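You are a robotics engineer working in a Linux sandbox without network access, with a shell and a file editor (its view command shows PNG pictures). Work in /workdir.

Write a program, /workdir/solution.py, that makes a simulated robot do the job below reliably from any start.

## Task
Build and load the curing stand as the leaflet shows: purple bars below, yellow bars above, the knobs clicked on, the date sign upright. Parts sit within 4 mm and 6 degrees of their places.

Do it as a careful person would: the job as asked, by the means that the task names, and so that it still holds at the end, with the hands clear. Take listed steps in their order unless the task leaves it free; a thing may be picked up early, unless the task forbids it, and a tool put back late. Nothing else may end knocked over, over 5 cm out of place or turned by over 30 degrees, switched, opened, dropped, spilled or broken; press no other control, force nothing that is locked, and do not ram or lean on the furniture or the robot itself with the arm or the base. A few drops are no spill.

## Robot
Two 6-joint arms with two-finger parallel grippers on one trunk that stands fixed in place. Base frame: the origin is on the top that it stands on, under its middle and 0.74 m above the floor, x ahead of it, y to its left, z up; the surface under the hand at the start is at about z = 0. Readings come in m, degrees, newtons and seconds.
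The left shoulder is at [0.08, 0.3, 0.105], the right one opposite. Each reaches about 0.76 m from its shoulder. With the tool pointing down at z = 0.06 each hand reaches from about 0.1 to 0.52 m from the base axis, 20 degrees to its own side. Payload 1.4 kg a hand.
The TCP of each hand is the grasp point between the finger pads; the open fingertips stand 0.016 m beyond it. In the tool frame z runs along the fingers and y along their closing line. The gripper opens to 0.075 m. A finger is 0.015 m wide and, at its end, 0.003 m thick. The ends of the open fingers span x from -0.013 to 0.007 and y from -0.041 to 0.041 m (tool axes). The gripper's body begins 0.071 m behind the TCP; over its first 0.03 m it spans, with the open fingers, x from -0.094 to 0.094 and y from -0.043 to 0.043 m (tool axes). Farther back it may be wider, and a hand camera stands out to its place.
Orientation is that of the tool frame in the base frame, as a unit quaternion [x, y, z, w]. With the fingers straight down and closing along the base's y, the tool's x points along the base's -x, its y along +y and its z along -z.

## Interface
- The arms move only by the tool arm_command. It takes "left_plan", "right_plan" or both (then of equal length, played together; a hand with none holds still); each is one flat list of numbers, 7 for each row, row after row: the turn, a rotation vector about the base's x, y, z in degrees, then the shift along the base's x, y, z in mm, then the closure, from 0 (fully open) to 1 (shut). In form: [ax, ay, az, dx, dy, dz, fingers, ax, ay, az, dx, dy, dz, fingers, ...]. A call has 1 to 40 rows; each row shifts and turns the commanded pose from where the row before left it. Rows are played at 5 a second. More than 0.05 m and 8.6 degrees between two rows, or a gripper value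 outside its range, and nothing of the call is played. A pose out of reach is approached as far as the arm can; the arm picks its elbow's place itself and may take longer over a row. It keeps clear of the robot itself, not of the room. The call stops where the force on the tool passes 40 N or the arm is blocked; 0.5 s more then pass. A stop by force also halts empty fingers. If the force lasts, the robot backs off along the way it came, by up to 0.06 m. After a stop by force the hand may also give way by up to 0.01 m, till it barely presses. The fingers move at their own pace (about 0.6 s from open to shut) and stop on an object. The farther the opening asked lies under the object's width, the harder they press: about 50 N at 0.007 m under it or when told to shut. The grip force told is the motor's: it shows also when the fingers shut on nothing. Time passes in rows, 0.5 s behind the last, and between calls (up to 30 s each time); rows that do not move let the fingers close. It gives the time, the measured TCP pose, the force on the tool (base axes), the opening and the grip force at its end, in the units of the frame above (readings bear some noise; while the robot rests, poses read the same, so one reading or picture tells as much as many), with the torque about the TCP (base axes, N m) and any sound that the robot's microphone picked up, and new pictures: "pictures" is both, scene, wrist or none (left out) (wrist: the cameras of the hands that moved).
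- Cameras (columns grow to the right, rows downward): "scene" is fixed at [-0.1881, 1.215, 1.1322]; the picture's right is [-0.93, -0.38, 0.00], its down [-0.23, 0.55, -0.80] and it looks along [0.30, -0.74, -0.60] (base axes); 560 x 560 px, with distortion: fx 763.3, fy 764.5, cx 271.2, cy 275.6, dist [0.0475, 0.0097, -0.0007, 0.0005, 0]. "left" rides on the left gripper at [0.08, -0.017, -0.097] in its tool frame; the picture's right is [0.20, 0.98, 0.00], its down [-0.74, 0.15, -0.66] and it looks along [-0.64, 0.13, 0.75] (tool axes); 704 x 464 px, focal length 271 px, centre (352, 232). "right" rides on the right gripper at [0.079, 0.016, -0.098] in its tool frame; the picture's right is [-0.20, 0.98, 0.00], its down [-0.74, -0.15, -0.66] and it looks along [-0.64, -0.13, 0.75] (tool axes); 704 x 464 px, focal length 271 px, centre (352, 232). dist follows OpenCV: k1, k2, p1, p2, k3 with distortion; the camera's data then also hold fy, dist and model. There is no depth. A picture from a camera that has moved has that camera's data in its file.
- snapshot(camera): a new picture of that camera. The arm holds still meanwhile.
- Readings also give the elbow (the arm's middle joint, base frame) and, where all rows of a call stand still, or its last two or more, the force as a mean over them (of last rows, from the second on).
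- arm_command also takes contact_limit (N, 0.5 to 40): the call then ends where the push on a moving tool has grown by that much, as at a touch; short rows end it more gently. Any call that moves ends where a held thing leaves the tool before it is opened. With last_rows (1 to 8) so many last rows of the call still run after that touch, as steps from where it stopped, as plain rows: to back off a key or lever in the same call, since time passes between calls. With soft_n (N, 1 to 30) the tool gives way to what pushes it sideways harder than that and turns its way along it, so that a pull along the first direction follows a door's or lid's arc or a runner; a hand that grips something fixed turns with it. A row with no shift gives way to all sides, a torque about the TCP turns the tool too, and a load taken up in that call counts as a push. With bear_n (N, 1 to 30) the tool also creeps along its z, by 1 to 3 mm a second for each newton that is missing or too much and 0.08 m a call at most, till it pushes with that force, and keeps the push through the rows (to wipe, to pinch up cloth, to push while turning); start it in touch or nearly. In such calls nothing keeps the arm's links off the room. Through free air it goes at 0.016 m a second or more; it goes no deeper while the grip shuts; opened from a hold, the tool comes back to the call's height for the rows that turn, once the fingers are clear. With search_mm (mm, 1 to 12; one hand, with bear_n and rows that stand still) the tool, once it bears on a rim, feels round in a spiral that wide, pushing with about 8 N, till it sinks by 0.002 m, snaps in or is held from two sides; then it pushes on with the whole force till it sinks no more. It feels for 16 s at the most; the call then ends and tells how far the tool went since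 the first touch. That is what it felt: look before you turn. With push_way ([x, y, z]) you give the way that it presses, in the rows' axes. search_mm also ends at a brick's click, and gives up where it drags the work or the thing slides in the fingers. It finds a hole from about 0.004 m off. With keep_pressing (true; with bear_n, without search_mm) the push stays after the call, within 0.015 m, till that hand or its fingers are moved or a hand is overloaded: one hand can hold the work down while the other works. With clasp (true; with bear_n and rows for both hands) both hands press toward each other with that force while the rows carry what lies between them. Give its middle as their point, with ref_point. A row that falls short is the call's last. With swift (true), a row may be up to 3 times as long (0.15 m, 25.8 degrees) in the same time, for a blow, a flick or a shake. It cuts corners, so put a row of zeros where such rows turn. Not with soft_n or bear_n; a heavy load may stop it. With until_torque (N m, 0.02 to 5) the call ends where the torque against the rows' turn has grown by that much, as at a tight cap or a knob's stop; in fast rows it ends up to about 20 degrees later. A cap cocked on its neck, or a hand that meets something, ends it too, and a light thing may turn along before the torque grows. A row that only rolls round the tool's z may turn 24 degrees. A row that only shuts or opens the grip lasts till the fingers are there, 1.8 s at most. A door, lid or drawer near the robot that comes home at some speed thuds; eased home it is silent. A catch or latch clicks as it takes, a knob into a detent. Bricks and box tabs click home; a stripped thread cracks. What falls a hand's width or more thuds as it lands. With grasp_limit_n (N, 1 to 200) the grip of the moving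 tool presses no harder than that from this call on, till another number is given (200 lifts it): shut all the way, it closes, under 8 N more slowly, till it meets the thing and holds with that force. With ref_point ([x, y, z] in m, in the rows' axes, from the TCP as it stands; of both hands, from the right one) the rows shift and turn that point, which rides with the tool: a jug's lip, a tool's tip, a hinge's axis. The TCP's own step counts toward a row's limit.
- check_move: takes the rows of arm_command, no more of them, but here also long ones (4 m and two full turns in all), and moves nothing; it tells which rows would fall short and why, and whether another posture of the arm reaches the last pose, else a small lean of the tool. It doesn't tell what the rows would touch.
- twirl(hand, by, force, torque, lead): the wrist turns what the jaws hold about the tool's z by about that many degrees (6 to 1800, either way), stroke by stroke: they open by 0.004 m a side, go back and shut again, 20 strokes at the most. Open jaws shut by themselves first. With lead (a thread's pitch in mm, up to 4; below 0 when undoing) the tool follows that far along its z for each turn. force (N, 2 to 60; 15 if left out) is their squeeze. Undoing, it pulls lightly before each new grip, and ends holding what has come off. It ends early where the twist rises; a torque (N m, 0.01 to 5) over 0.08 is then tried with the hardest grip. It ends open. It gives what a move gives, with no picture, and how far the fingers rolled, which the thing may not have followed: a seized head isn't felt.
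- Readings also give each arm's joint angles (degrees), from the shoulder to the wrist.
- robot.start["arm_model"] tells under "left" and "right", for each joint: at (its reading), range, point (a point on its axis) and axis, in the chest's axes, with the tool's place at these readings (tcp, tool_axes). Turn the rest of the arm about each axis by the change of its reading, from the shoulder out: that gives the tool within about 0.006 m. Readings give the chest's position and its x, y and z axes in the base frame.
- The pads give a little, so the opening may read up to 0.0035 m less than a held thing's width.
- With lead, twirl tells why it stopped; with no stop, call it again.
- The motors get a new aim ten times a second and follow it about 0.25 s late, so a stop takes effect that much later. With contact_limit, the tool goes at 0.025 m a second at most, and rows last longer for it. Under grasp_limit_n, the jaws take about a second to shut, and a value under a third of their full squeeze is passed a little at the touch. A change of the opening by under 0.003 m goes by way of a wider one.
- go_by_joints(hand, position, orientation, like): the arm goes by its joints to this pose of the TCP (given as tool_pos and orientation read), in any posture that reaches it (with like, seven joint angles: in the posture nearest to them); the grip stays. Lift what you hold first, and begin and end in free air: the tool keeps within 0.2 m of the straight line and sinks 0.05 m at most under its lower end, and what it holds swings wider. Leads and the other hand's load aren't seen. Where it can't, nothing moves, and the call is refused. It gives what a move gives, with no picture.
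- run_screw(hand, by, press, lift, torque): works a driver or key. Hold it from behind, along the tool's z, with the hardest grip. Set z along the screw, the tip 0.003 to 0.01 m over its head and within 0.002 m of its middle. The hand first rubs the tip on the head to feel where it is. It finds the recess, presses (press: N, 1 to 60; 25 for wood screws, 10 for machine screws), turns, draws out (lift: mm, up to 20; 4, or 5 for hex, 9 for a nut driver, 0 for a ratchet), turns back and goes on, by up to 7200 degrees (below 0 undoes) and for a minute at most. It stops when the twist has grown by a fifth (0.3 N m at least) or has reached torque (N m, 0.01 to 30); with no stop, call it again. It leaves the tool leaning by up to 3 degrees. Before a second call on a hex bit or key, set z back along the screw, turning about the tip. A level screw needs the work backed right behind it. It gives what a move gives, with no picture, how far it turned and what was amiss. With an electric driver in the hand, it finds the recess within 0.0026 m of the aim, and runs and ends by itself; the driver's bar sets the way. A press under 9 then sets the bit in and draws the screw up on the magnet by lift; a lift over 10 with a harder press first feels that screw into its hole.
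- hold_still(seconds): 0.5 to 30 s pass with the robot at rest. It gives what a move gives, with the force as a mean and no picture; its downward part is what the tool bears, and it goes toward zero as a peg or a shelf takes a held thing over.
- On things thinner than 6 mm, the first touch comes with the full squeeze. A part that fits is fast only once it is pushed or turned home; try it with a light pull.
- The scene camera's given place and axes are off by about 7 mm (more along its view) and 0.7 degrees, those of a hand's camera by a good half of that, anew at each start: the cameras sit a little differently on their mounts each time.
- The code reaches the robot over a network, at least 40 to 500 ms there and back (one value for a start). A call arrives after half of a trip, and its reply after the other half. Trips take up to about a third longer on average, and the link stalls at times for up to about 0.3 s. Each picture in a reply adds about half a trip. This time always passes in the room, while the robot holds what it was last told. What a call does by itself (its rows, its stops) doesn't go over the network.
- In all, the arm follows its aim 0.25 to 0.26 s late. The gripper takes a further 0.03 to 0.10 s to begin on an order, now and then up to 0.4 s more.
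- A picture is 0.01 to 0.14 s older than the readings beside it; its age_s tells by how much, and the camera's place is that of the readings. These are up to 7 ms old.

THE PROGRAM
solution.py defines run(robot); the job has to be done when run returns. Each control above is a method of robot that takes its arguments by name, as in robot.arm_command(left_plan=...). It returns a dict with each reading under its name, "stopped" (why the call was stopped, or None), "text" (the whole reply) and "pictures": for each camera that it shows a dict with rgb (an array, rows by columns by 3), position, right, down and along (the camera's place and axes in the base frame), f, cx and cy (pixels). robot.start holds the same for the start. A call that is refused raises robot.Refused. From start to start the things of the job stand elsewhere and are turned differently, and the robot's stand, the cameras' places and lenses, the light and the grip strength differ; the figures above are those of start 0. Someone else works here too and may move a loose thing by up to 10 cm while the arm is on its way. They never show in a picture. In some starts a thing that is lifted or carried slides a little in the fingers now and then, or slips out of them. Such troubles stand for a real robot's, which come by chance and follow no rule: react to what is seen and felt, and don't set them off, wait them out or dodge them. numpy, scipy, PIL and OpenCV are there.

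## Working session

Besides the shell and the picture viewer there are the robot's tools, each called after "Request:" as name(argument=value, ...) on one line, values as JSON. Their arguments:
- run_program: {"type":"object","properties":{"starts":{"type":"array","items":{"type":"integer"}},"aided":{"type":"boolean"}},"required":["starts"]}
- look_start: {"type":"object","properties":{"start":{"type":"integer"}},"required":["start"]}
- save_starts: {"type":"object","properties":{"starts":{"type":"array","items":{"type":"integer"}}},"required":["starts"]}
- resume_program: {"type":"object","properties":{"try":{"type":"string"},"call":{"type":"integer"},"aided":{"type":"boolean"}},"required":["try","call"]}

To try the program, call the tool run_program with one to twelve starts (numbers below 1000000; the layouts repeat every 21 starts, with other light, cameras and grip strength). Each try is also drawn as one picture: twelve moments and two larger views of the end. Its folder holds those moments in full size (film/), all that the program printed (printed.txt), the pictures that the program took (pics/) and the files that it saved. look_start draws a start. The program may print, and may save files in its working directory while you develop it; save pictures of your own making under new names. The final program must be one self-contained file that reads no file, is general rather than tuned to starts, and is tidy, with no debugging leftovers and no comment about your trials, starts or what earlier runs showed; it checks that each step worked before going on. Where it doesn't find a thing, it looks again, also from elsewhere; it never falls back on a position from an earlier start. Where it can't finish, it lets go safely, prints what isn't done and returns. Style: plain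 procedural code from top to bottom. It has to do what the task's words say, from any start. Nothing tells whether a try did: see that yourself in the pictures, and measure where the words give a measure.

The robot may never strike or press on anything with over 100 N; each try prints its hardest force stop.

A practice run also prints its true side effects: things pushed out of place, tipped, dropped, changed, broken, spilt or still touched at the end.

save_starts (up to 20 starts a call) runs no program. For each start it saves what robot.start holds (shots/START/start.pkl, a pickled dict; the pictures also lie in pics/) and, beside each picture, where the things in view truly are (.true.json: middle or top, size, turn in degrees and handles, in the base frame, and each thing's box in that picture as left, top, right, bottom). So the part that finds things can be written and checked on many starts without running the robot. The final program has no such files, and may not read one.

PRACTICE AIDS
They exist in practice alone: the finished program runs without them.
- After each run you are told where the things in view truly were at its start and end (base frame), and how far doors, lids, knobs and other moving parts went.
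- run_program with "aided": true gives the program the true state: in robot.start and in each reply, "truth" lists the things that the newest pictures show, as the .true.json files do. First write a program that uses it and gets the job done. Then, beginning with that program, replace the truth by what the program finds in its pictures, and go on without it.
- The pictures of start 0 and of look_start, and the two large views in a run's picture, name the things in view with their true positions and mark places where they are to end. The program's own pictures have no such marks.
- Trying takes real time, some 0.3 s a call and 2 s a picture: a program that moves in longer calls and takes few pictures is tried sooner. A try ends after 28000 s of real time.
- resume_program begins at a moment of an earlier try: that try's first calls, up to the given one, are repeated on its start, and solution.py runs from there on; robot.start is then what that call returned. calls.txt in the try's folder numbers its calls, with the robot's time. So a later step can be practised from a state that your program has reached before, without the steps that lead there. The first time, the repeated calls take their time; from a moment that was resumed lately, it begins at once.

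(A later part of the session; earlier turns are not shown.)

```bash
cd /workdir/src; cat s6_plan.py
```

```text
from s5_find import *


# ---------------------------------------------------------------- keeping clear

THINGS = []
STRUCK = {hand: [] for hand in SIDE}  # postures in which a move has failed; two strikes rule one out
CLUTTER, LITTER = np.ones((2,) + GROUND.shape[:2])  # distances from other work's wooden parts, and from all that is not bare table
CLUTTER_TOP = 0.06
OPEN = 0.075
FAR = 0.04  # gaps wider than this are not told apart
PARKED = np.array([-45.0, -22, 90, 75, 90, 0])
# Balls (x, y, z, radius) that fill one finger, and the rest of the left hand with its camera.
FINGER_BALLS = np.array([[x, y, z, r] for z, back, outer, r in
                         ((15.5, -2.6, 1.8, 1), (6, -11.4, 3.1, 1), (-3, -19, 5, 1), (-13, -28, 6.5, 2), (-25, -38, 11.5, 2),
                          (-37, -47, 16.5, 3), (-50, -58, 22, 3), (-66, -88, 22, 5))
                         for x in np.linspace(back + 1, 6, 2 + int(-back / 14)) for y in (0, outer - 1)]) / 1000
HAND_BALLS = np.array([[x, y, -79, 15] for x in np.linspace(-82, -5, 5) for y in (-31, -10, 10, 31)]
                      + [[-44, 0, z, r] for z, r in ((-110, 33), (-135, 33), (-165, 40))]
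                      + [[x, -x / 6, -116, 13] for x in (0, 20, 40, 60)] + [[90, -18, -112, 22]]) / 1000
# Balls along the arm, in the frames of the elbow, the forearm's end and the wrist.
LINK_BALLS = [np.array(balls) / 1000 for balls in ([[0, 0, z, 46] for z in (-110, -55, 0)],
                                                   [[x, 0, 0, 42] for x in (-220, -165, -110, -55, 0)],
                                                   [[0, 0, 35, 38], [68, 0, 3, 46]])]


def hand_balls(hand, tool, width, load):
    """Middles and radii of balls that fill the hand and its load."""
    balls = np.vstack([FINGER_BALLS, FINGER_BALLS * [1, -1, 1, 1], HAND_BALLS * [1, SIDE[hand], 1, 1]])
    if load:
        points = apply(load["grip"], SHAPES[load["kind"]]["points"][::4])
        balls = np.vstack([balls, np.c_[points, np.zeros(len(points))]])
    sides = np.r_[np.repeat([0.5, -0.5], len(FINGER_BALLS)), np.zeros(len(balls) - 2 * len(FINGER_BALLS))]
    return apply(tool, balls[:, :3] + np.multiply.outer(width, np.outer(sides, [0, 1, 0]))), balls[:, 3]


def without(*left_out):
    return [thing for thing in THINGS if not any(thing is skip for skip in left_out)]


def obstacles(hand, *left_out):
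    other = "left" if hand == "right" else "right"
    parked = dict(kind="parked arm", T=FOOT[other] @ turn(Z, PARKED[0] * SENSE[other][0]))
    return without(*left_out) + [parked]


def map_table(views):
    CLUTTER[:] = map_patches(views, "clutter", [0.02, 0.045], 60, THINGS)
    LITTER[:] = map_patches(views, "litter", [0.003, 0.012], 12, THINGS)


def under(chart, points):
    cells = np.clip(np.rint((points[..., :2] - GROUND[0, 0, :2]) / CELL).astype(int), 0, np.array(chart.shape) - 1)
    return chart[cells[..., 0], cells[..., 1]]


def free_space(points, radii, things):
    """The gap that each ball leaves to the things and the clutter."""
    radii = np.broadcast_to(radii, points.shape[:-1])
    gap = np.hypot(np.maximum(under(CLUTTER, points), 0), np.maximum(points[..., Z] - CLUTTER_TOP, 0)) - radii
    x, y, z, reach = *np.moveaxis(points, -1, 0).copy(), radii + FAR
    for thing in things:
        corners = apply(thing["T"], np.vstack(SHAPES[thing["kind"]]["solids"]))
        low, high = corners.min(0), corners.max(0)
        near = (y > low[Y] - reach) & (y < high[Y] + reach) & (x > low[X] - reach) & (x < high[X] + reach) & (z < high[Z] + reach)
        if near.any():
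            gap[near] = np.minimum(gap[near], gaps(points[near], thing) - radii[near])
    return np.minimum(gap, FAR)


def body_gap(hand, q, width, load):
    """The gap between the hand and the hull round the robot's own body, into which it refuses to move."""
    shoulder, elbow, _, _, tool = arm_frames(hand, read_joints(hand, q), told=True)
    points, radii = hand_balls(hand, tool, width, load)
    from_elbow = apply(inv(elbow), points)
    from_elbow[..., Z] -= np.clip(from_elbow[..., Z], -0.264, 0)
    to_upper_arm = np.linalg.norm(from_elbow, axis=-1) - 0.048
    to_shoulder = np.linalg.norm(apply(inv(shoulder), points) + [0.008, 0, 0.011], axis=-1) - 0.061
    return (np.min([to_upper_arm, to_shoulder, gaps(points, dict(kind="body", T=np.eye(4)))], 0) - 0.7 * radii).min(-1) - 0.002


def clearance(hand, q, width, things, load=None):
    """The least gap round the arm at joint angles q; the fingertips and the load may come close to the table."""
    frames = arm_frames(hand, q)
    points, radii = hand_balls(hand, frames[-1], width, load)
    points = np.concatenate([points] + [apply(frame, balls[:, :3]) for frame, balls in zip(frames[1:], LINK_BALLS)], -2)
    radii = np.r_[radii, np.vstack(LINK_BALLS)[:, 3]]
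    height = (points[..., Z] - radii) * np.where(radii < 0.0015, 5, 1) - 0.008 * (radii > 0.01)
    return np.minimum(np.minimum(free_space(points, radii, things), height).min(-1), body_gap(hand, q, width, load))


def densify(hand, corners):
    """Joint angles along a path through these ones, a small step apart."""
    path = [corners[0]]
    for a, b in zip(corners, corners[1:]):
        count = 1 + int(np.abs((b - a) * [1.5, 1.5, 1.5, 1, 1, 0.5]).max() / 3)
        path += list(np.linspace(a, b, count + 1)[1:])


def find_path(hand, start, end, width, things, load=None):
    """A path of joint angles that keeps clear of the things, straight up and by way of raised postures where needed; or None."""
    ends = np.array([start, end])
    end_gaps, end_tools = clearance(hand, ends, width, things, load), tool_of(hand, ends)
    best, best_slack = None, -1
    for attempt in range(400):
        lifted = joints_of(hand, up(end_tools, np.maximum(RANDOM.uniform(-0.08, 0.16, 2), 0)))
        lifted = np.where((room(hand, lifted)[:, None] > 2) & (attempt >= 6), lifted, ends)
        raised = np.c_[lifted[:, 0], np.tile([-20, 85, 62, 90], (2, 1)), lifted[:, 5]]
        share = np.full((2, 1), attempt / 5) if attempt < 6 else RANDOM.uniform(0, 1.1, (2, 6)) * RANDOM.uniform(0.3, 1, (2, 1))
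        vias = lifted + share * (raised - lifted) + min(attempt // 12, 3) / 2 * RANDOM.normal(size=(2, 6)) * [8, 6, 6, 8, 10, 25]
        vias = np.clip(vias, np.minimum(LOW + 6, lifted), np.maximum(HIGH - 6, lifted))
        path = densify(hand, [start, lifted[0], *vias, lifted[1], end])
        away = np.linalg.norm(tool_of(hand, path)[:, None, :3, 3] - end_tools[:, :3, 3], axis=-1)
        gap, near_ends = clearance(hand, path, width, things, load), (end_gaps - 0.004 + 0.15 * away).min(1)
        slack = (gap - np.minimum(near_ends, 0.028)).min()
        if slack > best_slack and (gap > np.minimum(near_ends + 0.001, 0.005)).all():
            best, best_slack = path, slack
        if best_slack >= 0 or (attempt >= 60 and best is not None):
            break
    return best


# ---------------------------------------------------------------- grips and places

PADS = np.array([0, 0, 0.009])  # where the pads end, in the tool's frame


def grips(width, spots, leans, facing=np.eye(4), slant=0, final=True):
    """Grips across that width with the pads' ends at these spots of a part, leaning about the closing line.

    With a slant, the part is let go as deep in the slot as it goes at that angle, and drops the rest.
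    A grip that is not final only serves to bring a fallen part to a better spot.
    """
    release = shift(0, 0.0003, 0.0105 - 0.00135 / np.tan(np.radians(slant))) @ turn(X, slant) if slant else np.eye(4)
    return [(width / 1000, abs(spot[X]) / 50 + slant / 6, release, final,
             shift(*np.array(spot) / 1000) @ facing @ turn(Y, -lean) @ DOWN @ shift(*-PADS)) for spot in spots for lean in leans]


def part(all_grips, same, entry, anchor, places, rise=0.045):
    """A kind of part: its grips, the turns that leave it the same, how deep it sits, on what, where, and how high it is lifted."""
    widths, costs, releases, final, poses = map(np.array, zip(*all_grips))
    return dict(widths=widths, costs=costs - costs.min(), releases=releases, final=final, grips=poses,
                same=same, entry=entry, anchor=anchor, places=places, rise=rise)


HALF_TURNS = turn(Z, np.array([0, 180]))
ALL_ROUND = turn(Z, np.arange(0, 360, 20))
BAR_TURNS = np.vstack([HALF_TURNS, HALF_TURNS @ turn(X, 180)])
BAR_GRIPS = (grips(24.4, [(x, 0, 8) for x in (0, -22, 22)], range(-45, 46, 15)) + grips(24.4, [(x, 0, 16) for x in (0, -22, 22)], (52, 60))
             + grips(59.2, [(x, 0, 0) for x in (0, -18, 18)], range(-60, 61, 15), turn(X, 90))
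             + grips(24.4, [(-34, 0, 8), (34, 0, 8)], range(-50, 51, 10)))
POST_GRIPS = grips(20, [(0, 0, 80)], range(-90, 91, 10)) + grips(20, [(0, 0, z) for z in (30, 55, 95)], (-90, -70, 70, 90), final=False)
KNOB_GRIPS = (grips(23, [(0, 0, 12)], range(-40, 41, 10)) + grips(23, [(0, 0, 12)], (-90, -75, -65, -55, 55, 65, 75, 90), final=False)
              + [grip for side in (-90, 90) for grip in grips(22.7, [(0, 0, 11.35)], (0, 10), turn(X, side), final=False)])
SIGN_GRIPS = [grip for slant in (11, 14, 17) for grip in grips(4, [(0, 0, 39), (-18, 0, 39), (18, 0, 39)], range(-40, 51, 10), slant=slant)]
NUDGES = [grip for side in (0, -20, 20) for grip in grips(0, [(0, 0, 0)], range(-45, 46, 15), turn(X, side))]
POCKETS = [shift(x, 0, 0) @ turn(Z, 90) @ STANDING for x in (-0.072, -0.024, 0.024, 0.072)]
HOLES = [shift(x / 1000, y / 1000, 0) for x, y in CORNERS]
# The sign goes in aslant, so that the hand stays clear of the deck above it.
PARTS = {
    "base": part(grips(24, [(0, 40, 19)] + [(x, y, 19) for x in (-48, 48) for y in (-40, 40)], range(-30, 31, 10)), np.eye(4)[None], 0, None, [], rise=0.03),
    "purple": part(BAR_GRIPS, BAR_TURNS, 0.006, "base", shift(0, 0, 0.02) @ POCKETS),
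    "post": part(POST_GRIPS, ALL_ROUND, 0.014, "base", shift(0, 0, 0.006) @ HOLES),
    "deck": part(grips(24, [(x, y, 11) for x in (0, -48, 48) for y in (-40, 40)], range(-30, 31, 10)), HALF_TURNS, 0.024, "base",
                 [shift(0, 0, 0.108)], rise=0.036),
    "knob": part(KNOB_GRIPS, ALL_ROUND, 0.012, "deck", shift(0, 0, 0.0124) @ HOLES),
    "yellow": part(BAR_GRIPS, BAR_TURNS, 0.006, "deck", shift(0, 0, 0.012) @ POCKETS),
    "sign": part(SIGN_GRIPS, HALF_TURNS, 0.012, "base", [shift(0, -0.074, 0.008)], rise=0.03),
    "nudge": part(NUDGES, ALL_ROUND, 0, None, []),
}
STEPS = ("purple", "post", "deck", "knob", "yellow", "sign")


def backed(tool, distance):
    """The tool's pose drawn back by that distance, as straight up as it goes without a push on the pads."""
    way = unit([0, 0, 1] - tool[..., Z, Y, None] * tool[..., :3, Y])
    return shift(*np.moveaxis(distance * way, -1, 0)) @ tool


def grip_gap(hand, q, opening, things):
    """The least gap on the way to a grip, for joint angles at the grip and above it; at the grip itself it may be tight."""
    gap = clearance(hand, q, opening, things)
    return np.min([4 * gap[0], gap[1:].min(0), body_gap(hand, q[0], opening, None)], 0)


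def widest_opening(hand, tool, width):
    q = joints_of(hand, np.array([backed(tool, distance) for distance in (0, 0.004, 0.016, 0.03)]))
    openings = np.minimum(width + np.array([0.06, 0.045, 0.035, 0.027, 0.02, 0.014]), OPEN)
    return openings[np.argmax([min(grip_gap(hand, q, opening, obstacles(hand)), 0.008) for opening in openings])]


def rate_grips(hand, kind, T, things, spare=0.014, lift=up):
    """Ratings and tool poses for the part at pose T, by way of turning it and by grip; below 0 where one cannot be had."""
    tools = T @ PARTS[kind]["same"][:, None] @ PARTS[kind]["grips"]
    q = joints_of(hand, np.array([lift(tools, share * PARTS[kind]["rise"]) for share in (0, 0.1, 0.5, 1)]))
    slack, cameras = room(hand, q).min(0), up(tools, 0.02) @ ARMS[hand]["mount"]
    strikes = (np.abs(q[0, ..., None, :] - np.reshape(STRUCK[hand], (-1, 6))).max(-1) < 5).sum(-1)
    ok = (slack > 2) & (tools[..., Z, Z] < -0.3) & (np.abs(tools[..., Z, Y]) < 0.75) & (cameras[..., Z, Z] < 0.25) & (strikes < 2)
    rating = np.full(slack.shape, -1.0)
    if ok.any():
        grip = np.nonzero(ok)[1]
        gap = grip_gap(hand, q[:, ok], np.minimum(PARTS[kind]["widths"][grip] + spare, OPEN), things)
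        strain = ramp(q[0, ok, 2], 65, 35) + ramp(q[0, ok, 0], 65, 90) + np.abs(q[0, ok, 4] - 90) / 90 + PARTS[kind]["costs"][grip]
        strain += (0.5 * (1 + tools[..., Z, Z]) + tools[..., Z, Y] ** 2 + ramp(cameras[..., Z, Z], -0.15, 0.25) + 0.7 * strikes)[ok]
        mouth = up(T, PARTS[kind]["entry"] + 0.004).reshape(-1, 4, 4)[0, :3, 3]
        blind = np.any([hidden(mouth, cameras[ok, :3, 3], thing, 0.002) for thing in things], axis=0)
        worth = 5 + 2 * ramp(gap, 0.002, 0.012) + ramp(slack[ok], 3, 12) - strain - 0.7 * blind
        rating[ok] = np.where(gap > 0.003, np.maximum(worth, 0.1), -1)
    return rating, tools


def best_ways(hand, options):
    """For each grip, the best rating and its tool pose among these ratings and tool poses."""
    ratings, tools = (np.vstack(column) for column in zip(*options))
    return dict(hand=hand, ratings=ratings.max(0), tools=tools[ratings.argmax(0), np.arange(ratings.shape[1])])


def rate_picks(hand, thing):
    """The best way to take the thing with each grip. The shutting jaws may also turn a bar into line, or tilt the sign."""
    kind, turns = thing["kind"], []
    options = [rate_grips(hand, kind, thing["T"], obstacles(hand, thing), lift=backed)]
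    if kind == "sign" and "on" not in thing:
        turns = [([0, 0, 0.022], X, angle) for angle in (9, 14, 19)]
    elif kind in BARS and abs(thing["T"][Z, Z]) > 0.99:
        turns = [([0, 0, 0], Z, angle) for angle in (15, 25, 35, 45)]
        turns += [([x, 0, 0], Z, angle) for x in (-0.034, 0.034) for angle in (15, 25) if options[0][0].max() < 5]
    for pivot, axis, angle in turns:
        for T in thing["T"] @ shift(*pivot) @ turn(axis, np.array([-angle, angle])) @ inv(shift(*pivot)):
            if kind == "sign" or free_space(apply(T, BAR["points"]), 0, obstacles(hand, thing)).min() > 0.004:
                rating, tools = rate_grips(hand, kind, T, obstacles(hand), 0.015 + 0.0007 * angle * (kind in BARS))
                between = gaps(apply(tools, np.array([PADS]))[..., 0, :], thing) < 0.004
                options.append((np.where(between, rating * (0.7 - angle / 150), -1), tools))
    return dict(best_ways(hand, options), thing=thing)


def rate_puts(hand, thing, T, place=None):
    rating, tools = rate_grips(hand, thing["kind"], T, obstacles(hand, thing))
    rating[:, ~PARTS[thing["kind"]]["final"] & (place is not None)] = -1
    return dict(best_ways(hand, [(rating, tools)]), thing=thing, place=place)


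def the(kind):
    return next(thing for thing in THINGS if thing["kind"] == kind)


def place_pose(kind, place):
    return the(PARTS[kind]["anchor"])["T"] @ PARTS[kind]["places"][place]


def free_places(kind):
    return sorted(set(range(len(PARTS[kind]["places"]))) - {thing.get("place") for thing in THINGS if thing["kind"] == kind})


def best_move(picks, puts, chance=0.0):
    """The best pair of a pick and a put with the same hand and grip; chance shuffles the ratings."""
    best = dict(rating=0)
    for pick in picks:
        for put in puts:
            both = pick["ratings"] + put["ratings"] + RANDOM.uniform(0, chance, len(put["ratings"]))
            rating = both * (np.minimum(pick["ratings"], put["ratings"]) > 0) * (pick["hand"] == put["hand"])
            k = rating.argmax()
            if rating[k] > best["rating"]:
                best = dict(rating=rating[k], hand=pick["hand"], thing=pick["thing"], place=put["place"],
                            grip=k, take=pick["tools"][k], put=put["tools"][k])
    return best


def upright(thing):
    return thing["T"][Z, Z] > 0.999


def table_spots(thing):
    """How both hands could set the thing down on free spots of the table, in each way that it can rest."""
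    spots = np.random.default_rng(1).uniform([0.08, -0.55, 0], [0.52, 0.55, 360], (400, 3))
    rests = RESTS.get(thing["kind"], [np.eye(4)])
    if thing["kind"] == "knob":  # a knob that is let go on its rim rights itself
        rests = rests[:1] if upright(thing) else [shift(0, 0, 0.0043) @ turn(Y, 22), rests[1]]
    poses = np.array([shift(x, y, 0) @ turn(Z, yaw) @ rest for x, y, yaw in spots for rest in rests])
    points = apply(poses, SHAPES[thing["kind"]]["points"][::3])
    free = (free_space(points, 0, without(thing)).min(1) > 0.018) & (under(LITTER, points).min(1) > 0.025)
    return [[rate_puts(hand, thing, T) for hand in SIDE] for T in poses[free]]


def plan_relay(picks, puts, spots, chance):
    """A move to the spot on the table from where the fewest further moves lead to a place."""
    for _ in range(3):
        merged = [dict(put, ratings=np.max([other["ratings"] for other in puts if other["hand"] == put["hand"]], 0)) for put in puts[:2]]
        puts = [dict(way, ratings=np.minimum(way["ratings"], onward / 2)) for ways in spots
                if (onward := best_move(ways, merged)["rating"]) > 0 for way in ways]
        if (move := best_move(picks, puts, chance))["rating"] > 0:
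            break
    return move


def rate_places(thing):
    """How both hands could set the thing in the free places on which nothing else lies."""
    kind, loose = thing["kind"], [other for other in without(thing) if other["kind"] in STEPS and "place" not in other]
    return [rate_puts(hand, thing, place_pose(kind, place) @ PARTS[kind]["releases"], place) for place in free_places(kind) for hand in SIDE
            if not any(overlap(dict(kind=kind, T=place_pose(kind, place)), other) for other in loose)]


def room_for_sign(T):
    """How well a hand could set the sign into the finished stand, with the base at pose T."""
    anchors = dict(base=T, deck=T @ PARTS["deck"]["places"][0])
    stand = [dict(kind=kind, T=anchors[PARTS[kind]["anchor"]] @ place) for kind in STEPS[:-1] for place in PARTS[kind]["places"]]
    gone = [thing for thing in THINGS if thing["kind"] in PARTS]
    slot = T @ PARTS["sign"]["places"][0] @ PARTS["sign"]["releases"]
    ratings = [rate_grips(hand, "sign", slot, obstacles(hand, *gone) + stand + [dict(kind="base", T=T)])[0] for hand in SIDE]
    return np.sort(ratings, axis=None)[-15:].mean()


def plan_shift(base, chance):
    """A short move of the empty base to where the hands have more room for the sign."""
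    puts = []
    for way in np.radians(range(0, 360, 20)):
        for yaw in (-16, -8, 0, 8, 16):
            T = shift(0.041 * np.cos(way), 0.041 * np.sin(way), 0) @ base["T"] @ turn(Z, yaw)
            if free_space(apply(T, SHAPES["base"]["points"][::3]), 0, without(base)).min() > 0.01 and (gain := room_for_sign(T)) > 0:
                puts += [rate_puts(hand, base, T) for hand in SIDE]
                puts[-2:] = [dict(put, ratings=put["ratings"] * gain**2 / 50) for put in puts[-2:]]
    return best_move([rate_picks(hand, base) for hand in SIDE], puts, chance)


def plan_nudge(thing, chance):
    """A push with the shut fingers that takes a part, which no hand can carry off, to where it is easier to grip."""
    kind, T, moves = thing["kind"], thing["T"], [dict(rating=0)]
    points = apply(T, SHAPES[kind]["points"])
    level = unit(T[:3, np.abs(T[Z, :3]).argmin()] * [1, 1, 0])
    for way in turn(Z, np.arange(0, 360, 45))[:, :3, :3] @ level if points[:, Z].min() < 0.005 else ():
        line = np.r_[points[:, :2].mean(0), 0.014] - np.outer(np.arange(0, 0.08, 0.001), way)
        start = shift(*line[np.argmax(gaps(line, thing) > 0.009)])
        befores = [rate_grips(hand, "nudge", start, obstacles(hand), 0) for hand in SIDE]
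        for length in (0.03, 0.06):
            if max(before.max() for before, _ in befores) < 0 or free_space(points + length * way, 0, without(thing)).min() < 0.003:
                break
            gain = max(rate_grips(hand, kind, shift(*length * way) @ T, obstacles(hand, thing))[0].max() for hand in SIDE)
            for hand, (before, takes) in zip(SIDE, befores):
                after, puts = rate_grips(hand, "nudge", shift(*(length + 0.008) * way) @ start, obstacles(hand, thing), 0)
                rating = (np.minimum(before, after) > 0) * (before + 2 * gain + 3 - 30 * length + RANDOM.uniform(0, chance, before.shape))
                k = np.unravel_index(rating.argmax(), rating.shape)
                moves.append(dict(rating=rating[k], hand=hand, thing=thing, place=None, grip=k[1], take=takes[k], put=puts[k], nudge=True))
    return max(moves, key=lambda move: move["rating"])


def plan_move(kind, chance):
    """The next move for a part of that kind, fallen ones first: to a free place if one grip can do that, else to a better spot."""
    loose = [thing for thing in THINGS if thing["kind"] == kind and "place" not in thing]
    for group in ([thing for thing in loose if thing.get("tumbled")], loose):
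        options = [(thing, [rate_picks(hand, thing) for hand in SIDE], rate_places(thing)) for thing in group]
        # A knob that lies on its side would sit askew in the grip, so it is stood up first.
        moves = [best_move(picks, puts, chance) for thing, picks, puts in options if kind != "knob" or upright(thing)]
        move = max(moves, key=lambda move: move["rating"], default=dict(rating=0))
        for thing, picks, puts in options:
            if move["rating"] == 0 and max(pick["ratings"].max() for pick in picks) > 0:
                move = plan_shift(thing, chance) if kind == "base" else plan_relay(picks, puts, table_spots(thing), chance)
        for thing in group if kind in STEPS else ():
            move = move if move["rating"] > 0 else plan_nudge(thing, chance)
        if move["rating"] > 0:
            return move
    raise RuntimeError(f"no hand can move a {kind} part" if loose else f"no loose {kind} part is in sight")
```

```bash
cd /workdir/runs; grep -v "^ *$" 021_start87/printed.txt | cut -c1-170 | grep -v -E "miss|  load|  stand|  shut|settle" | head -90; cat ../dev/lg.py ../dev/ld.py ../dev/sv.py
```

```text
[46] survey purple 0.91 purple 0.87 purple 0.88 purple 0.93 knob 0.97 knob 0.91 knob 0.94 knob 0.91 base 0.92 deck 0.86 yellow 0.96 yellow 0.93 yellow 0.94 yellow 0.93 ho
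[89]   follow base 0.88 0.88 [ 0.13 -0.47  0.  ]
[89]   seek rack 0.53 s0.56 n1261 [388. 753.  -0.] z1.00 | 0.48 s0.60 n469 [ 628. -680.   -0.] z1.00 | 0.44 s0.57 n1206 [540. 755.  -0.] z1.00 | 0.44 s0.53 n1171 [468. 75
[89]   seek post T0.57 s0.69 n216 [ 668. -672.    8.] z-0.23 | 0.49 s0.64 n216 [ 665. -666.   10.] z0.00 | T0.46 s0.70 n529 [532. 784.   5.] z-0.08 | 0.43 s0.62 n612 [401
[89]   follow holder 0.74 0.74 [0.11 0.76 0.  ]
[89] purple left grip 3 place 0 16.0 [0.32 0.3  0.03] 
[93]   target open 75 0.96 134 [-0.04 -0.65  0.19] [0.05 0.09 0.14] doubt [0.05 0.08 0.22] 
[97]   ease 0.0 0.0 [-1.49 -0.05 -1.66] [ 0.34  0.59 -0.03] F [-0.6 -0.3 -1. ] 
[107]   ease 0.0 2.0 [ 0.11 -0.55  1.47] [-0.2   0.26 -0.03] F [ 0.6 -0.8  1.1] 
[108]   ease 3 1.0 [-0.56 -0.55  0.38] [-0.1   0.13  0.08] F [ 1.  -1.   1.1] 
[112]   check purple 0.96 vs 0.96 114 [-0.95 -0.66  0.48] [-0.27  0.45 -0.1 ] doubt [0.12 0.03 0.21] 
[112] purple left grip 3 place 2 16.0 [0.32 0.22 0.03] 
[116]   target open 75 0.96 134 [ 0.21  0.9  -0.54] [0.08 0.03 0.68] doubt [0.1  0.05 0.21] 
[120]   ease 0.0 0.0 [ 0.65  0.31 -2.17] [-0.08  0.18 -0.08] F [ 1.2  0.4 -1.5] 
[130]   ease 0.0 2.0 [ 1.71 -0.49  2.03] [-0.48  0.03  0.28] F [ 0.6 -0.3 -0.2] 
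[131]   ease 3 1.0 [1.34 0.02 0.43] [-0.04 -0.13  0.38] F [0.2 1.6 1.6] 
[135]   check purple 0.97 vs 0.97 127 [1.46 0.4  0.85] [-0.19  0.54  0.45] doubt [0.09 0.04 0.2 ] 
[135] purple left grip 3 place 1 15.6 [0.33 0.09 0.03] 
[139]   target open 75 0.98 134 [ 0.93  1.43 -0.1 ] [0.01 0.14 0.22] doubt [0.06 0.08 0.23] 
[144]   ease 0.0 0.0 [-1.34  0.2  -4.37] [ 0.53  0.66 -0.02] F [-1.3 -0.1 -1.8] 
[156]   ease 0.0 2.0 [-0.81 -0.97  2.04] [-0.45  0.1  -0.15] F [ 1.4 -1.2  0.5] 
[157]   ease 3 1.0 [-0.53  0.63  0.67] [0.01 0.18 0.08] F [0.1 0.2 2.7] 
[161]   check purple 0.93 vs 0.93 118 [-0.47  0.93  0.34] [-0.26  1.07  0.09] doubt [0.11 0.03 0.19] 
[161] purple left grip 70 place 3 13.3 [0.18 0.37 0.03] 
[168]   target open 75 0.97 102 [-0.96 -0.19  0.36] [-0.01 -0.   -0.2 ] doubt [0.13 0.04 0.21] 
[172]   ease 0.0 0.0 [ 0.01 -1.05 -1.77] [-0.23 -0.12  0.01] F [ 0.6 -0.4 -1.8] 
[183]   ease 0.0 2.0 [1.29 0.27 7.54] [-0.69 -0.28  0.03] F [-0.1  0.3  2.3] 
[196]   ease 0.0 3.0 [-0.6   0.02  3.31] [-0.23  0.01 -0.34] F [ 0.  -1.5 -1.1] 
[197]   ease 3 1.0 [-0.22  0.63  1.48] [0.11 0.09 0.11] F [-0.2 -1.3  1.5] 
[201]   check purple 0.96 vs 0.96 102 [-1.63  0.47  2.23] [ 0.23  0.97 -0.06] doubt [0.18 0.03 0.26] 
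[206]   check purple 0.95 vs 0.90 82 [-0.46  0.37  1.29] [ 1.07 -0.28  0.05] doubt [0.04 0.42 0.21] 
[206]   check purple 0.82 vs 0.82 83 [-0.64  0.63  0.84] [-0.1  -0.05 -0.15] doubt [0.38 0.14 0.19] 
[206]   check purple 0.95 vs 0.95 70 [1.9  0.14 1.11] [ 0.06 -0.53 -1.08] doubt [0.07 0.25 0.17] 
[206]   check purple 0.96 vs 0.96 72 [-1.04 -1.54  0.87] [ 1.05  0.09 -0.14] doubt [0.06 0.6  0.24] 
Trouble: no loose post part is in sight
[254]   follow base 0.79 0.79 [ 1.74 -0.87  0.01]
[254]   seek rack 0.63 s0.55 n928 [384. 754.   0.] z1.00 | 0.57 s0.57 n1344 [530. 758.   0.] z1.00 | 0.55 s0.53 n1272 [497. 757.   0.] z1.00 | 0.50 s0.55 n463 [ 622. -661
[254]   seek post T0.84 s0.65 n105 [ 659. -651.   15.] z-0.25 | T0.82 s0.67 n102 [ 662. -651.   16.] z-0.26 | 0.69 s0.59 n107 [ 664. -652.   10.] z0.00 | T0.47 s0.73 n651
[254]   follow holder 0.77 0.77 [-0.22 -0.08  0.  ]
Trouble: no loose post part is in sight
[297]   follow base 0.77 0.77 [0.19 0.17 0.01]
[297]   seek rack 0.49 s0.56 n1152 [386. 754.  -0.] z1.00 | 0.48 s0.53 n1276 [496. 756.   0.] z1.00 | 0.45 s0.57 n1288 [539. 757.   0.] z1.00 | 0.47 s0.55 n448 [ 613. -66
[297]   seek post 0.51 s0.59 n510 [299. 710.  10.] z-0.00 | T0.45 s0.71 n643 [650. 776.   4.] z-0.03 | T0.44 s0.69 n559 [641. 818.   7.] z0.08 | 0.40 s0.62 n556 [398. 785
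[297]   follow holder 0.78 0.78 [ 0.22 -0.32  0.  ]
Trouble: no loose post part is in sight
[342]   follow base 0.82 0.82 [-0.26 -0.66  0.01]
[342]   seek rack 0.49 s0.56 n1169 [387. 753.   0.] z1.00 | 0.49 s0.53 n1271 [471. 754.   0.] z1.00 | 0.46 s0.57 n1296 [540. 755.   0.] z1.00 | 0.44 s0.54 n379 [ 622. -67
[342]   seek post 0.52 s0.59 n418 [300. 708.  10.] z0.00 | T0.57 s0.65 n134 [ 662. -643.   12.] z0.01 | T0.58 s0.64 n124 [ 665. -650.   14.] z-0.00 | T0.43 s0.71 n554 [53
[342]   follow holder 0.84 0.84 [-0.07  0.1  -0.  ]
Trouble: no loose post part is in sight
Not done: 4 x post, 1 x deck, 4 x knob, 4 x yellow, 1 x sign
                                                                                                                                                                          
from ld import *
from s6_plan import *
def runs(n): return sorted(glob.glob('/workdir/runs/%03d_*'%n))
def log(run):
    if isinstance(run,int): run=runs(run)[0]
    elif '/' not in run: run='/workdir/runs/'+run
    out={}
    with open(run+'/log.pk','rb') as f:
        while True:
            try: n,name,kw,r,state=pickle.load(f)
            except EOFError: break
            out[n]=(name,kw,r,state)
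    return out
def view_at(L,n,hand=None):
    name,kw,r,state=L[n]; hand=hand or list(r['pictures'])[0]
    r=dict(r,pictures={k:dict(p,rgb=cv2.imdecode(p['rgb'],1)) for k,p in r['pictures'].items()})
    ARMS.update(state[0]); THINGS[:]=state[1]
    return make_view(r,hand)
def pics(L): return [n for n in L if L[n][2].get('pictures') and L[n][0]!='start']
def commands(L,h):
    T=told_tool(L[min(L)][2],h); out={}
    for n in L:
        for row in np.reshape(L[n][1].get(h+'_plan',[]),(-1,7)): T=moved(T,np.r_[np.radians(row[:3]),row[3:6]/1e3])
        out[n]=T
    return out
def torque(r,h):
    q=told_joints(r,h); A=tool_of(h,q,True); J=np.array([step_between(A,B) for B in tool_of(h,q+.01*np.eye(6),True)])/np.radians(.01)
    return J@np.r_[r[h+'_ft_torque'],r[h+'_ft_force']]
import sys,pickle,glob; sys.path.insert(0,'/workdir/src')
import numpy as np
np.set_printoptions(precision=2,suppress=True,linewidth=200)
def replies(run):
    return [(h,r) for h,T,r,prev in pickle.load(open(f'/workdir/runs/{run}/log.pkl','rb')) if h in r.get('pictures',{})]
SURV=['006_start2']+sorted(f.split('/')[-1] for f in glob.glob('/workdir/runs/007_*') if glob.glob(f+'/log.pkl'))
import cv2
def init(R):
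    import s1_arm as a, s4_cal as c
    c.CALIBRATION[:]=0
    for hand in a.SIDE:
        r=[r for h,r in R if h==hand][0]
        a.ARMS[hand]=dict(foot=a.FOOT[hand]@a.turn(1,-1),offsets=np.zeros(6),mount=a.inv(a.told_tool(r,hand))@a.told_camera(r['pictures'][hand]))
def draw(v,things,others=None,scale=2,crop=None,extra=()):
    import s3_see as s
    im=cv2.resize(np.clip(v['image'],0,255).astype(np.uint8)[:,:,::-1],None,fx=scale,fy=scale,interpolation=cv2.INTER_CUBIC); U=[]
    for t in things:
        uv=s.seen_edges(v,t,others if others is not None else list(things)+s.hand_parts(v))['uv']; U.append(uv)
        for p in uv: cv2.circle(im,tuple((((p+.5)*scale-.5)*16).astype(int)),10,(255,0,0) if t['kind'] not in('purple',) else (0,255,0),-1,cv2.LINE_AA,4)
    if isinstance(crop,str):
        a=np.vstack(U); crop=np.r_[np.maximum(a.min(0)-14,0),a.max(0)+14] if len(a) else [0,0,50,50]
    if crop is not None:
        c=(np.array(crop)*scale).astype(int); im=im[c[1]:c[3],c[0]:c[2]]
    return im
def show(ims,cols=2,scale=1):
    from mont import mont
    mont(ims,'/workdir/tmp/m.png',cols,scale)
KIND={'curing stand base':'base','slatted deck':'deck','corner post':'post','new lavender soap bar':'purple','new calendula soap bar':'yellow','date sign':'sign','post knob':'knob'}
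def truth_things(R):
    import s1_arm as a
    out={}
    for h,r in R:
        for t in r.get('truth') or []:
            k=KIND[t['name']]; c=t['centre']
            z={'purple':.03,'yellow':.03,'post':.006,'sign':.008}.get(k,0)
            out[(k,round(c[0],2),round(c[1],2))]=dict(kind=k,T=a.shift(c[0],c[1],z)@a.turn(2,t['yaw'])@a.shift(0,0.0145*(k=='base'),0))
    return list(out.values())

def save_cal(run,extra=None):
    import s1_arm as a
    pickle.dump((dict(a.ARMS),None,extra),open(f'/workdir/runs/{run}/cal.pkl','wb'))
def load_cal(run):
    import s1_arm as a
    arms,T,extra=pickle.load(open(f'/workdir/runs/{run}/cal.pkl','rb')); a.ARMS.update(arms)
    return extra
from lg import *
import s8_survey as S, s4_cal
from s8_survey import *
import time
S.dbg=print
def survey_views(run):
    L=log(run); r0=L[0][2]
    CALIBRATION[:]=0
    for hand in SIDE:
        ARMS[hand].clear(); ARMS[hand].update(foot=FOOT[hand]@turn(1,-1),offsets=np.zeros(6),mount=inv(told_tool(r0,hand))@told_camera(r0['pictures'][hand]))
    R=[L[n][2] for n in pics(L)[:16]]
    return L,[dict(r,pictures={k:dict(p,rgb=cv2.imdecode(p['rgb'],1)) for k,p in r['pictures'].items()}) for r in R]
def replay(run):
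    L,R=survey_views(run); it=iter(R); V=[]
    S.swing_to=lambda *a: None
    def look(robot,hand): V.append(make_view(next(it),hand)); return V[-1]
    S.look=look; S.survey(None); return L,V
if __name__=='__main__':
    f0=S.find
    def find(views,kind,*a,**k):
        out=f0(views,kind,*a,**k); print(kind,[(t['T'][:2,3].round(3),round(np.degrees(np.arctan2(t['T'][1,0],t['T'][0,0]))),round(t['score'],2),round(t['match'],2)) for t in out]); return out
    S.find=find
    t=time.time(); L,V=replay(sys.argv[1]); print(time.time()-t)
    for t in L[0][2]['truth']: print(t['name'],t['centre'],t['yaw'])
    show([draw(V[k],THINGS,scale=1) for k in (8,11,12,13,14,15)],2)
```

```bash
cd /workdir/dev; export OMP_NUM_THREADS=1 OPENBLAS_NUM_THREADS=1; sed -i 's/for t in L\[0\]\[2\]\[.truth.\]: /for t in L[0][2].get("truth") or []: /' sv.py; python sv.py 021_start87 2>&1 | cut -c1-300
```

```text
leaflet [(array([0.53, 0.27]), 1, np.float32(0.35), np.float64(0.69)), (array([ 0.53, -0.8 ]), 0, np.float32(0.32), np.float64(0.63))]
purple [(array([0.33, 0.09]), 110, np.float32(0.57), np.float64(0.78)), (array([0.32, 0.22]), 8, np.float32(0.49), np.float64(0.75)), (array([0.18, 0.37]), 172, np.float32(0.51), np.float64(0.64)), (array([0.32, 0.3 ]), 50, np.float32(0.43), np.float64(0.72))]
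knob [(array([0.4 , 0.24]), 1, np.float32(0.85), np.float64(0.83)), (array([0.2 , 0.22]), 2, np.float32(0.85), np.float64(0.79)), (array([0.43, 0.38]), -5, np.float32(0.8), np.float64(0.77)), (array([0.59, 0.01]), -2, np.float32(0.77), np.float64(0.65))]
full rack [(array([0.5 , 0.07]), 92, np.float32(0.47), np.float64(0.22))]
base [(array([0.18, 0.03]), -101, np.float32(0.59), np.float64(0.89))]
deck [(array([0.45, 0.04]), 91, np.float32(0.63), np.float64(0.85))]
full rack [(array([0.49, 0.76]), 1, np.float32(0.46), np.float64(0.31))]
yellow [(array([ 0.35, -0.06]), 73, np.float32(0.5), np.float64(0.95)), (array([ 0.58, -0.13]), 151, np.float32(0.49), np.float64(0.93)), (array([ 0.26, -0.23]), 153, np.float32(0.41), np.float64(0.92)), (array([ 0.28, -0.15]), 4, np.float32(0.39), np.float64(0.89))]
holder [(array([0.31, 0.42]), 74, np.float32(0.71), np.float64(0.79))]
leaflet [(array([0.53, 0.27]), 1, np.float32(0.33), np.float64(0.69)), (array([ 0.53, -0.8 ]), 0, np.float32(0.32), np.float64(0.61))]
purple [(array([0.33, 0.1 ]), 110, np.float32(0.56), np.float64(0.91)), (array([0.18, 0.37]), 171, np.float32(0.51), np.float64(0.87)), (array([0.32, 0.22]), 8, np.float32(0.49), np.float64(0.88)), (array([0.32, 0.3 ]), 51, np.float32(0.44), np.float64(0.93))]
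knob [(array([0.2 , 0.22]), 4, np.float32(0.84), np.float64(0.97)), (array([0.4 , 0.24]), 1, np.float32(0.85), np.float64(0.92)), (array([0.43, 0.38]), -2, np.float32(0.8), np.float64(0.94)), (array([0.59, 0.01]), 0, np.float32(0.79), np.float64(0.91))]
full rack [(array([0.14, 0.07]), 79, np.float32(0.46), np.float64(0.32))]
base [(array([0.18, 0.03]), -101, np.float32(0.59), np.float64(0.92))]
deck [(array([0.46, 0.04]), 91, np.float32(0.62), np.float64(0.86))]
full rack [(array([0.49, 0.76]), 1, np.float32(0.45), np.float64(0.31))]
yellow [(array([ 0.35, -0.06]), 73, np.float32(0.5), np.float64(0.96)), (array([ 0.58, -0.13]), 151, np.float32(0.49), np.float64(0.93)), (array([ 0.26, -0.23]), 154, np.float32(0.41), np.float64(0.94)), (array([ 0.28, -0.15]), 5, np.float32(0.39), np.float64(0.93))]
holder [(array([0.31, 0.42]), 74, np.float32(0.71), np.float64(0.79))]
survey purple 0.91 purple 0.87 purple 0.88 purple 0.93 knob 0.97 knob 0.91 knob 0.94 knob 0.91 base 0.92 deck 0.86 yellow 0.96 yellow 0.93 yellow 0.94 yellow 0.93 holder 0.79
70.50707793235779
```

```bash
cd /workdir/src; cat s3_see.py
```

```text
from s2_shapes import *


# ---------------------------------------------------------------- pictures and edge fits

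def ramp(x, start, end):
    return np.clip((x - start) / (end - start), 0, 1)


def project(view, points):
    c = (points - view["C"][:3, 3]) @ view["C"][:3, :3]
    return c[..., :2] / np.maximum(c[..., 2:], 1e-3) * view["f"] + view["centre"]


def in_frame(view, uv, border=0):
    return ((uv >= border) & (uv <= np.array(view["open"].shape[::-1]) - 1 - border)).all(-1)


def rays(view, uv):
    return unit(np.concatenate([(uv - view["centre"]) / view["f"], np.ones(uv.shape[:-1] + (1,))], -1)) @ view["C"][:3, :3].T


def depth_map(view, things):
    """How far along each pixel's ray the nearest of the things lies."""
    depth = np.full(view["open"].shape, np.inf, np.float32)
    for thing in things:
        shape, inside = SHAPES[thing["kind"]], dict(view, C=inv(thing["T"]) @ view["C"])
        for corners, faces in zip(shape["solids"], shape["planes"]):
            if apply(inv(inside["C"]), corners)[:, Z].min() > 0.005:
                outline = cv2.convexHull(project(inside, corners).round().astype(np.int32))
                v, u = np.nonzero(cv2.fillConvexPoly(np.zeros(depth.shape, np.uint8), outline, 1))
                rate = rays(inside, np.c_[u, v]) @ faces[:, :3].T
                entry = np.where(rate < 0, faces @ inside["C"][:, 3] / np.maximum(-rate, 0.02), 0)
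                depth[v, u] = np.minimum(depth[v, u], entry.max(1))
    return depth


def hand_parts(view):
    half = view["width"] / 2
    return [dict(kind=kind, T=view["tool"] @ shift(0, y, 0)) for kind, y in (("finger", half), ("thumb", -half), ("palm", 0))]


def place_view(view):
    """Works out where the hand and its camera were, by the present calibration."""
    view["tool"] = tool_of(view["hand"], true_joints(view["hand"], view["read"]))
    view["C"] = view["tool"] @ ARMS[view["hand"]]["mount"]


def make_view(reply, hand):
    """A hand's picture with the table's tint taken out, and how like each material its pixels are."""
    picture = reply["pictures"][hand]
    image = cv2.GaussianBlur(picture["rgb"].astype(np.float32), (0, 0), 0.6)
    view = dict(hand=hand, read=told_joints(reply, hand), width=reply[hand + "_gripper_width"],
                f=picture["f"], centre=np.array([picture["cx"], picture["cy"]]) - 0.5, open=image[..., 0] >= 0)
    place_view(view)
    view["open"] = cv2.erode(depth_map(view, hand_parts(view)), np.ones((15, 15))) > 1
    way = rays(view, np.dstack(np.meshgrid(np.arange(image.shape[1]), np.arange(image.shape[0]))))
    ground = view["C"][:2, 3] + way[..., :2] * view["C"][2, 3] / np.maximum(-way[..., 2:], 1e-3)
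    soft = cv2.GaussianBlur(image, (0, 0), 0.7)
    log = np.log(soft + 8)
    warmth, green = log[..., 0] - log[..., 2], log[..., 1] - (log[..., 0] + log[..., 2]) / 2
    grey = view["open"] & (np.abs(warmth - 0.1) < 0.35) & (np.abs(green) < 0.07) & (soft[..., 1] > 35) & (soft.max(2) < 235)
    table = grey & (np.abs(ground - [0.27, 0.05]) < [0.27, 0.65]).all(-1)
    table = table if table.sum() > 500 else grey
    tint, level = np.ones(3, np.float32), 120.0
    if table.any():
        table &= warmth <= np.percentile(warmth[table], 60)
        tint, level = np.median(soft[table] / soft[table][:, 1:2], axis=0), float(np.median(soft[table][:, 1]))
    R, G, B = cv2.split(soft / tint)
    chroma, hue = (R - B) / (0.5 * level + 0.5 * R), (G - B) / np.maximum(R - B, 4)
    warm = ramp(chroma, 0.14, 0.30) * ramp(hue, 0.30, 0.42)
    purple = ramp((np.minimum(R, 0.55 * B + 0.45 * R) - G) / (R + 25), 0.01, 0.045) * ramp(chroma, 0.55, 0.4)
    red = ramp(chroma, 0.2, 0.45) * ramp(hue, 0.33, 0.22) * ramp((R - G) / (R + 10), 0.25, 0.4)
    view["image"] = image / tint
    dark = ramp(np.abs(chroma), 0.3, 0.14) * ramp(G / level, 0.75, 0.45)
    like = dict(warm=warm, purple=purple, red=red, yellow=warm * (0.5 + 0.5 * ramp(hue, 0.64, 0.74)),
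                dark=dark, paper=ramp(G / level, 0.8, 1.9))
    like["not table"] = np.max([ramp(np.abs(chroma), 0.06, 0.16), ramp(G / level, 0.55, 0.35), ramp(G / level, 1.25, 1.55)], 0)
    view["like"] = {material: (255 * values).astype(np.uint8) for material, values in like.items()}
    return view


def hidden(eye, points, thing, grow):
    """Which of the points lie behind the thing, grown by so much, as seen from the eye."""
    shape, back = SHAPES[thing["kind"]], inv(thing["T"])
    eye = back[:3, :3] @ eye + back[:3, 3]
    sight = apply(back, points) - eye
    toward = shape["middles"] - eye
    near = (toward**2).sum(1) - (unit(sight) @ toward.T) ** 2 < (np.linalg.norm(shape["halves"], axis=1) + 0.003) ** 2
    out = np.zeros(len(points), bool)
    for k in np.nonzero(near.any(0))[0]:
        faces, i = shape["planes"][k], np.nonzero(near[:, k] & ~out)[0]
        rate = sight[i] @ faces[:, :3].T
        t = (grow - faces[:, :3] @ eye - faces[:, 3]) / np.where(np.abs(rate) < 1e-12, 1e-12, rate)
        out[i] = np.where(rate < 0, t, 0).max(1) < np.where(rate >= 0, t, 1).min(1)
    return out


def seen_edges(view, thing, others):
    """The thing's edge points in the picture, their outward normals, and how a step shifts them."""
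    shape, T, C = SHAPES[thing["kind"]], thing["T"], view["C"]
    facing = np.einsum("nkj,nj->nk", shape["normals"], (inv(T) @ C[:, 3])[:3] - shape["points"]) > 0
    i = np.nonzero((facing[:, 0] != facing[:, 1]) | (shape["sharp"] & facing[:, 0]))[0]
    points = apply(T, shape["points"][i])
    ok = in_frame(view, project(view, points), 4) & ((points - C[:3, 3]) @ C[:3, 2] > 0.02)
    ok[ok] = ~hidden(C[:3, 3], points[ok], thing, -0.0002)
    for other in others:
        if other is not thing and ok.any():
            ok[ok] = ~hidden(C[:3, 3], points[ok], other, 0.0008)
    i, points = i[ok], points[ok]
    uv = project(view, points)
    along = unit(project(view, points + 1e-4 * shape["tangents"][i] @ T[:3, :3].T) - uv)
    normal = along[:, ::-1] * [-1, 1]
    outward = project(view, points + 1e-4 * shape["normals"][i].sum(1) @ T[:3, :3].T) - uv
    normal *= np.where((outward * normal).sum(1) < 0, -1, 1)[:, None]
    c = (points - C[:3, 3]) @ C[:3, :3]
    slide = np.c_[normal, -(normal * c[:, :2]).sum(1) / c[:, 2]] * (view["f"] / c[:, 2:]) @ C[:3, :3].T
    return dict(index=i, uv=uv, normal=normal, outline=facing[i, 0] != facing[i, 1],
                J=np.c_[np.cross(points - T[:3, 3], slide), slide])


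def across(image, edges, reach):
    """The image's values along each edge point's normal, in steps of half a pixel."""
    steps = np.arange(-reach - 1, reach + 1.1, 0.5)[:, None]
    normal, total = edges["normal"][:, None], 0
    for aside in (-1, 0, 1):
        xy = (edges["uv"][:, None] + steps * normal + aside * normal[..., ::-1] * [-1, 1]).astype(np.float32)
        total = total + cv2.remap(image, xy, None, cv2.INTER_CUBIC, borderMode=cv2.BORDER_REPLICATE) / 3
    return total


def edge_strength(view, edges, reach):
    colours = across(view["image"], edges, reach)
    return np.linalg.norm(colours[:, 2:] - colours[:, :-2], axis=2)[:, 1:-1]


def edge_offsets(view, edges, sigma):
    """How far along its normal the nearest strong edge lies from each point, and its weight."""
    reach = int(2.5 * sigma + 2)
    G = edge_strength(view, edges, reach)
    steps = np.arange(-reach + 0.5, reach, 0.5)
    peaks = (G[:, 1:-1] >= G[:, :-2]) & (G[:, 1:-1] > G[:, 2:])
    score = peaks * np.sqrt(G[:, 1:-1]) * np.exp(-0.5 * (steps / sigma) ** 2)
    n, j = np.arange(len(G)), score.argmax(1)
    before, top, after = G[n, j], G[n, j + 1], G[n, j + 2]
    offset = steps[j] + peaks[n, j] * 0.25 * (before - after) / np.minimum(before - 2 * top + after, -1e-6)
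    return offset, peaks[n, j] * ramp(top, 2, 14) / (1 + (offset / (0.6 * sigma)) ** 2) ** 2


def likeness(view, kind):
    return view["like"][MATERIAL.get(kind, "warm")] / np.float32(255)


def edges_in(views, thing, others):
    """For each view, the seen edges of the thing and of what rides on it (kinds and poses in its frame)."""
    group = [thing] + [dict(kind=kind, T=thing["T"] @ T) for kind, T in thing.get("riders", ())]
    for view in views:
        for member in group:
            if thing["kind"] == "jaws":
                edges = seen_edges(view, thing if view["width"] > 0.07 else dict(thing, kind="shut jaws"), [])
            else:
                edges = seen_edges(view, member, list(others) + group[1:] + group[:member is not thing] + hand_parts(view))
            if len(edges["uv"]) >= 5:
                yield view, dict(edges, kind=member["kind"], J=edges["J"] @ carried_to(member["T"][:3, 3] - thing["T"][:3, 3]))


def search_pose(views, thing, sigma, others):
    """Tries many poses round the thing's and keeps the one whose edges lie best on the pictures'."""
    tables, J = [], []
    for view, edges in edges_in(views, thing, others):
        strength = edge_strength(view, edges, 30)
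        table = strength / (strength + 15) * np.where(edges["outline"], 1.0, 0.5)[:, None]
        if thing["kind"] != "jaws":
            like = across(likeness(view, edges["kind"]), edges, 30)
            table += 0.7 * (like[:, :-4] - like[:, 4:]) * edges["outline"][:, None]
        tables.append(table.astype(np.float32))
        J.append(edges["J"] * sigma)
    if not tables:
        return
    some = slice(None, None, 1 + sum(map(len, J)) // 700)
    table, J = np.vstack(tables)[some], np.vstack(J)[some]
    best, size = np.zeros((1, 6)), np.sqrt((J**2).sum(1).mean())
    for scale in (1.3, 0.6, 0.3, 0.15, 0.07):
        blurred = cv2.GaussianBlur(table, (0, 1), max(1.0, 0.4 * scale * size))
        tries = np.vstack([best, best[RANDOM.integers(len(best), size=500)] + scale * RANDOM.normal(size=(500, 6))])
        columns = np.clip(np.rint(2 * tries @ J.T + 60), 0, 120).astype(int)
        score = 120 * blurred[np.arange(len(J)), columns].mean(1) - 0.5 * (tries**2).sum(1)
        best = tries[np.argsort(-score)[:5]]
    thing["T"] = moved(thing["T"], best[0] * sigma)


def edge_terms(view, edges, sigma):
    """Normal equations for the step that brings the edges onto the picture's."""
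    offset, weight = edge_offsets(view, edges, sigma)
    weight = weight * min(1, 150 / len(weight)) / (0.6 * sigma) ** 2
    return edges["J"].T @ (edges["J"] * weight[:, None]), edges["J"].T @ (weight * offset)


def agreement(views, thing, others):
    """How well the pictures bear out the thing's outline and colour (0 to 1), and how much of it they show."""
    marks = [np.zeros(0)]
    for view, edges in edges_in(views, thing, others):
        mark = ramp(edge_offsets(view, edges, 2.2)[1], 0.05, 0.4)
        if thing["kind"] != "jaws":
            mark = mark * ramp(across(likeness(view, edges["kind"]), edges, 3)[:, :6].max(1), 0.05, 0.4)
        marks.append(mark[edges["outline"]])
    marks = np.concatenate(marks)
    return marks.sum() / (len(marks) + 2), len(marks)


def fit(views, thing, sigma, others=(), search=True):
    """Moves the thing, by about sigma at most, onto its edges in the views; gives the agreement."""
    first = thing["T"]
    if search:
        search_pose(views, thing, sigma, others)
    for width in (2.0, 1.5, 1.0, 0.8):
        H, g = np.diag(1 / sigma**2), step_between(thing["T"], first) / sigma**2
        for view, edges in edges_in(views, thing, others):
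            terms = edge_terms(view, edges, width)
            H, g = H + terms[0], g + terms[1]
        thing["T"] = moved(thing["T"], np.linalg.solve(H, g))
    thing["doubt"] = np.sqrt(np.diag(np.linalg.inv(H)))
    thing["match"], thing["shown"] = agreement(views, thing, others)
    return thing["match"]


def refit(views, thing, sigma, others):
    """A fitted copy of the thing; a far-off pose is taken only where it matches clearly better than a close one."""
    close, far = dict(thing), dict(thing)
    return far if fit(views, far, 3 * sigma, others) > fit(views, close, sigma, others) + 0.08 else close
```

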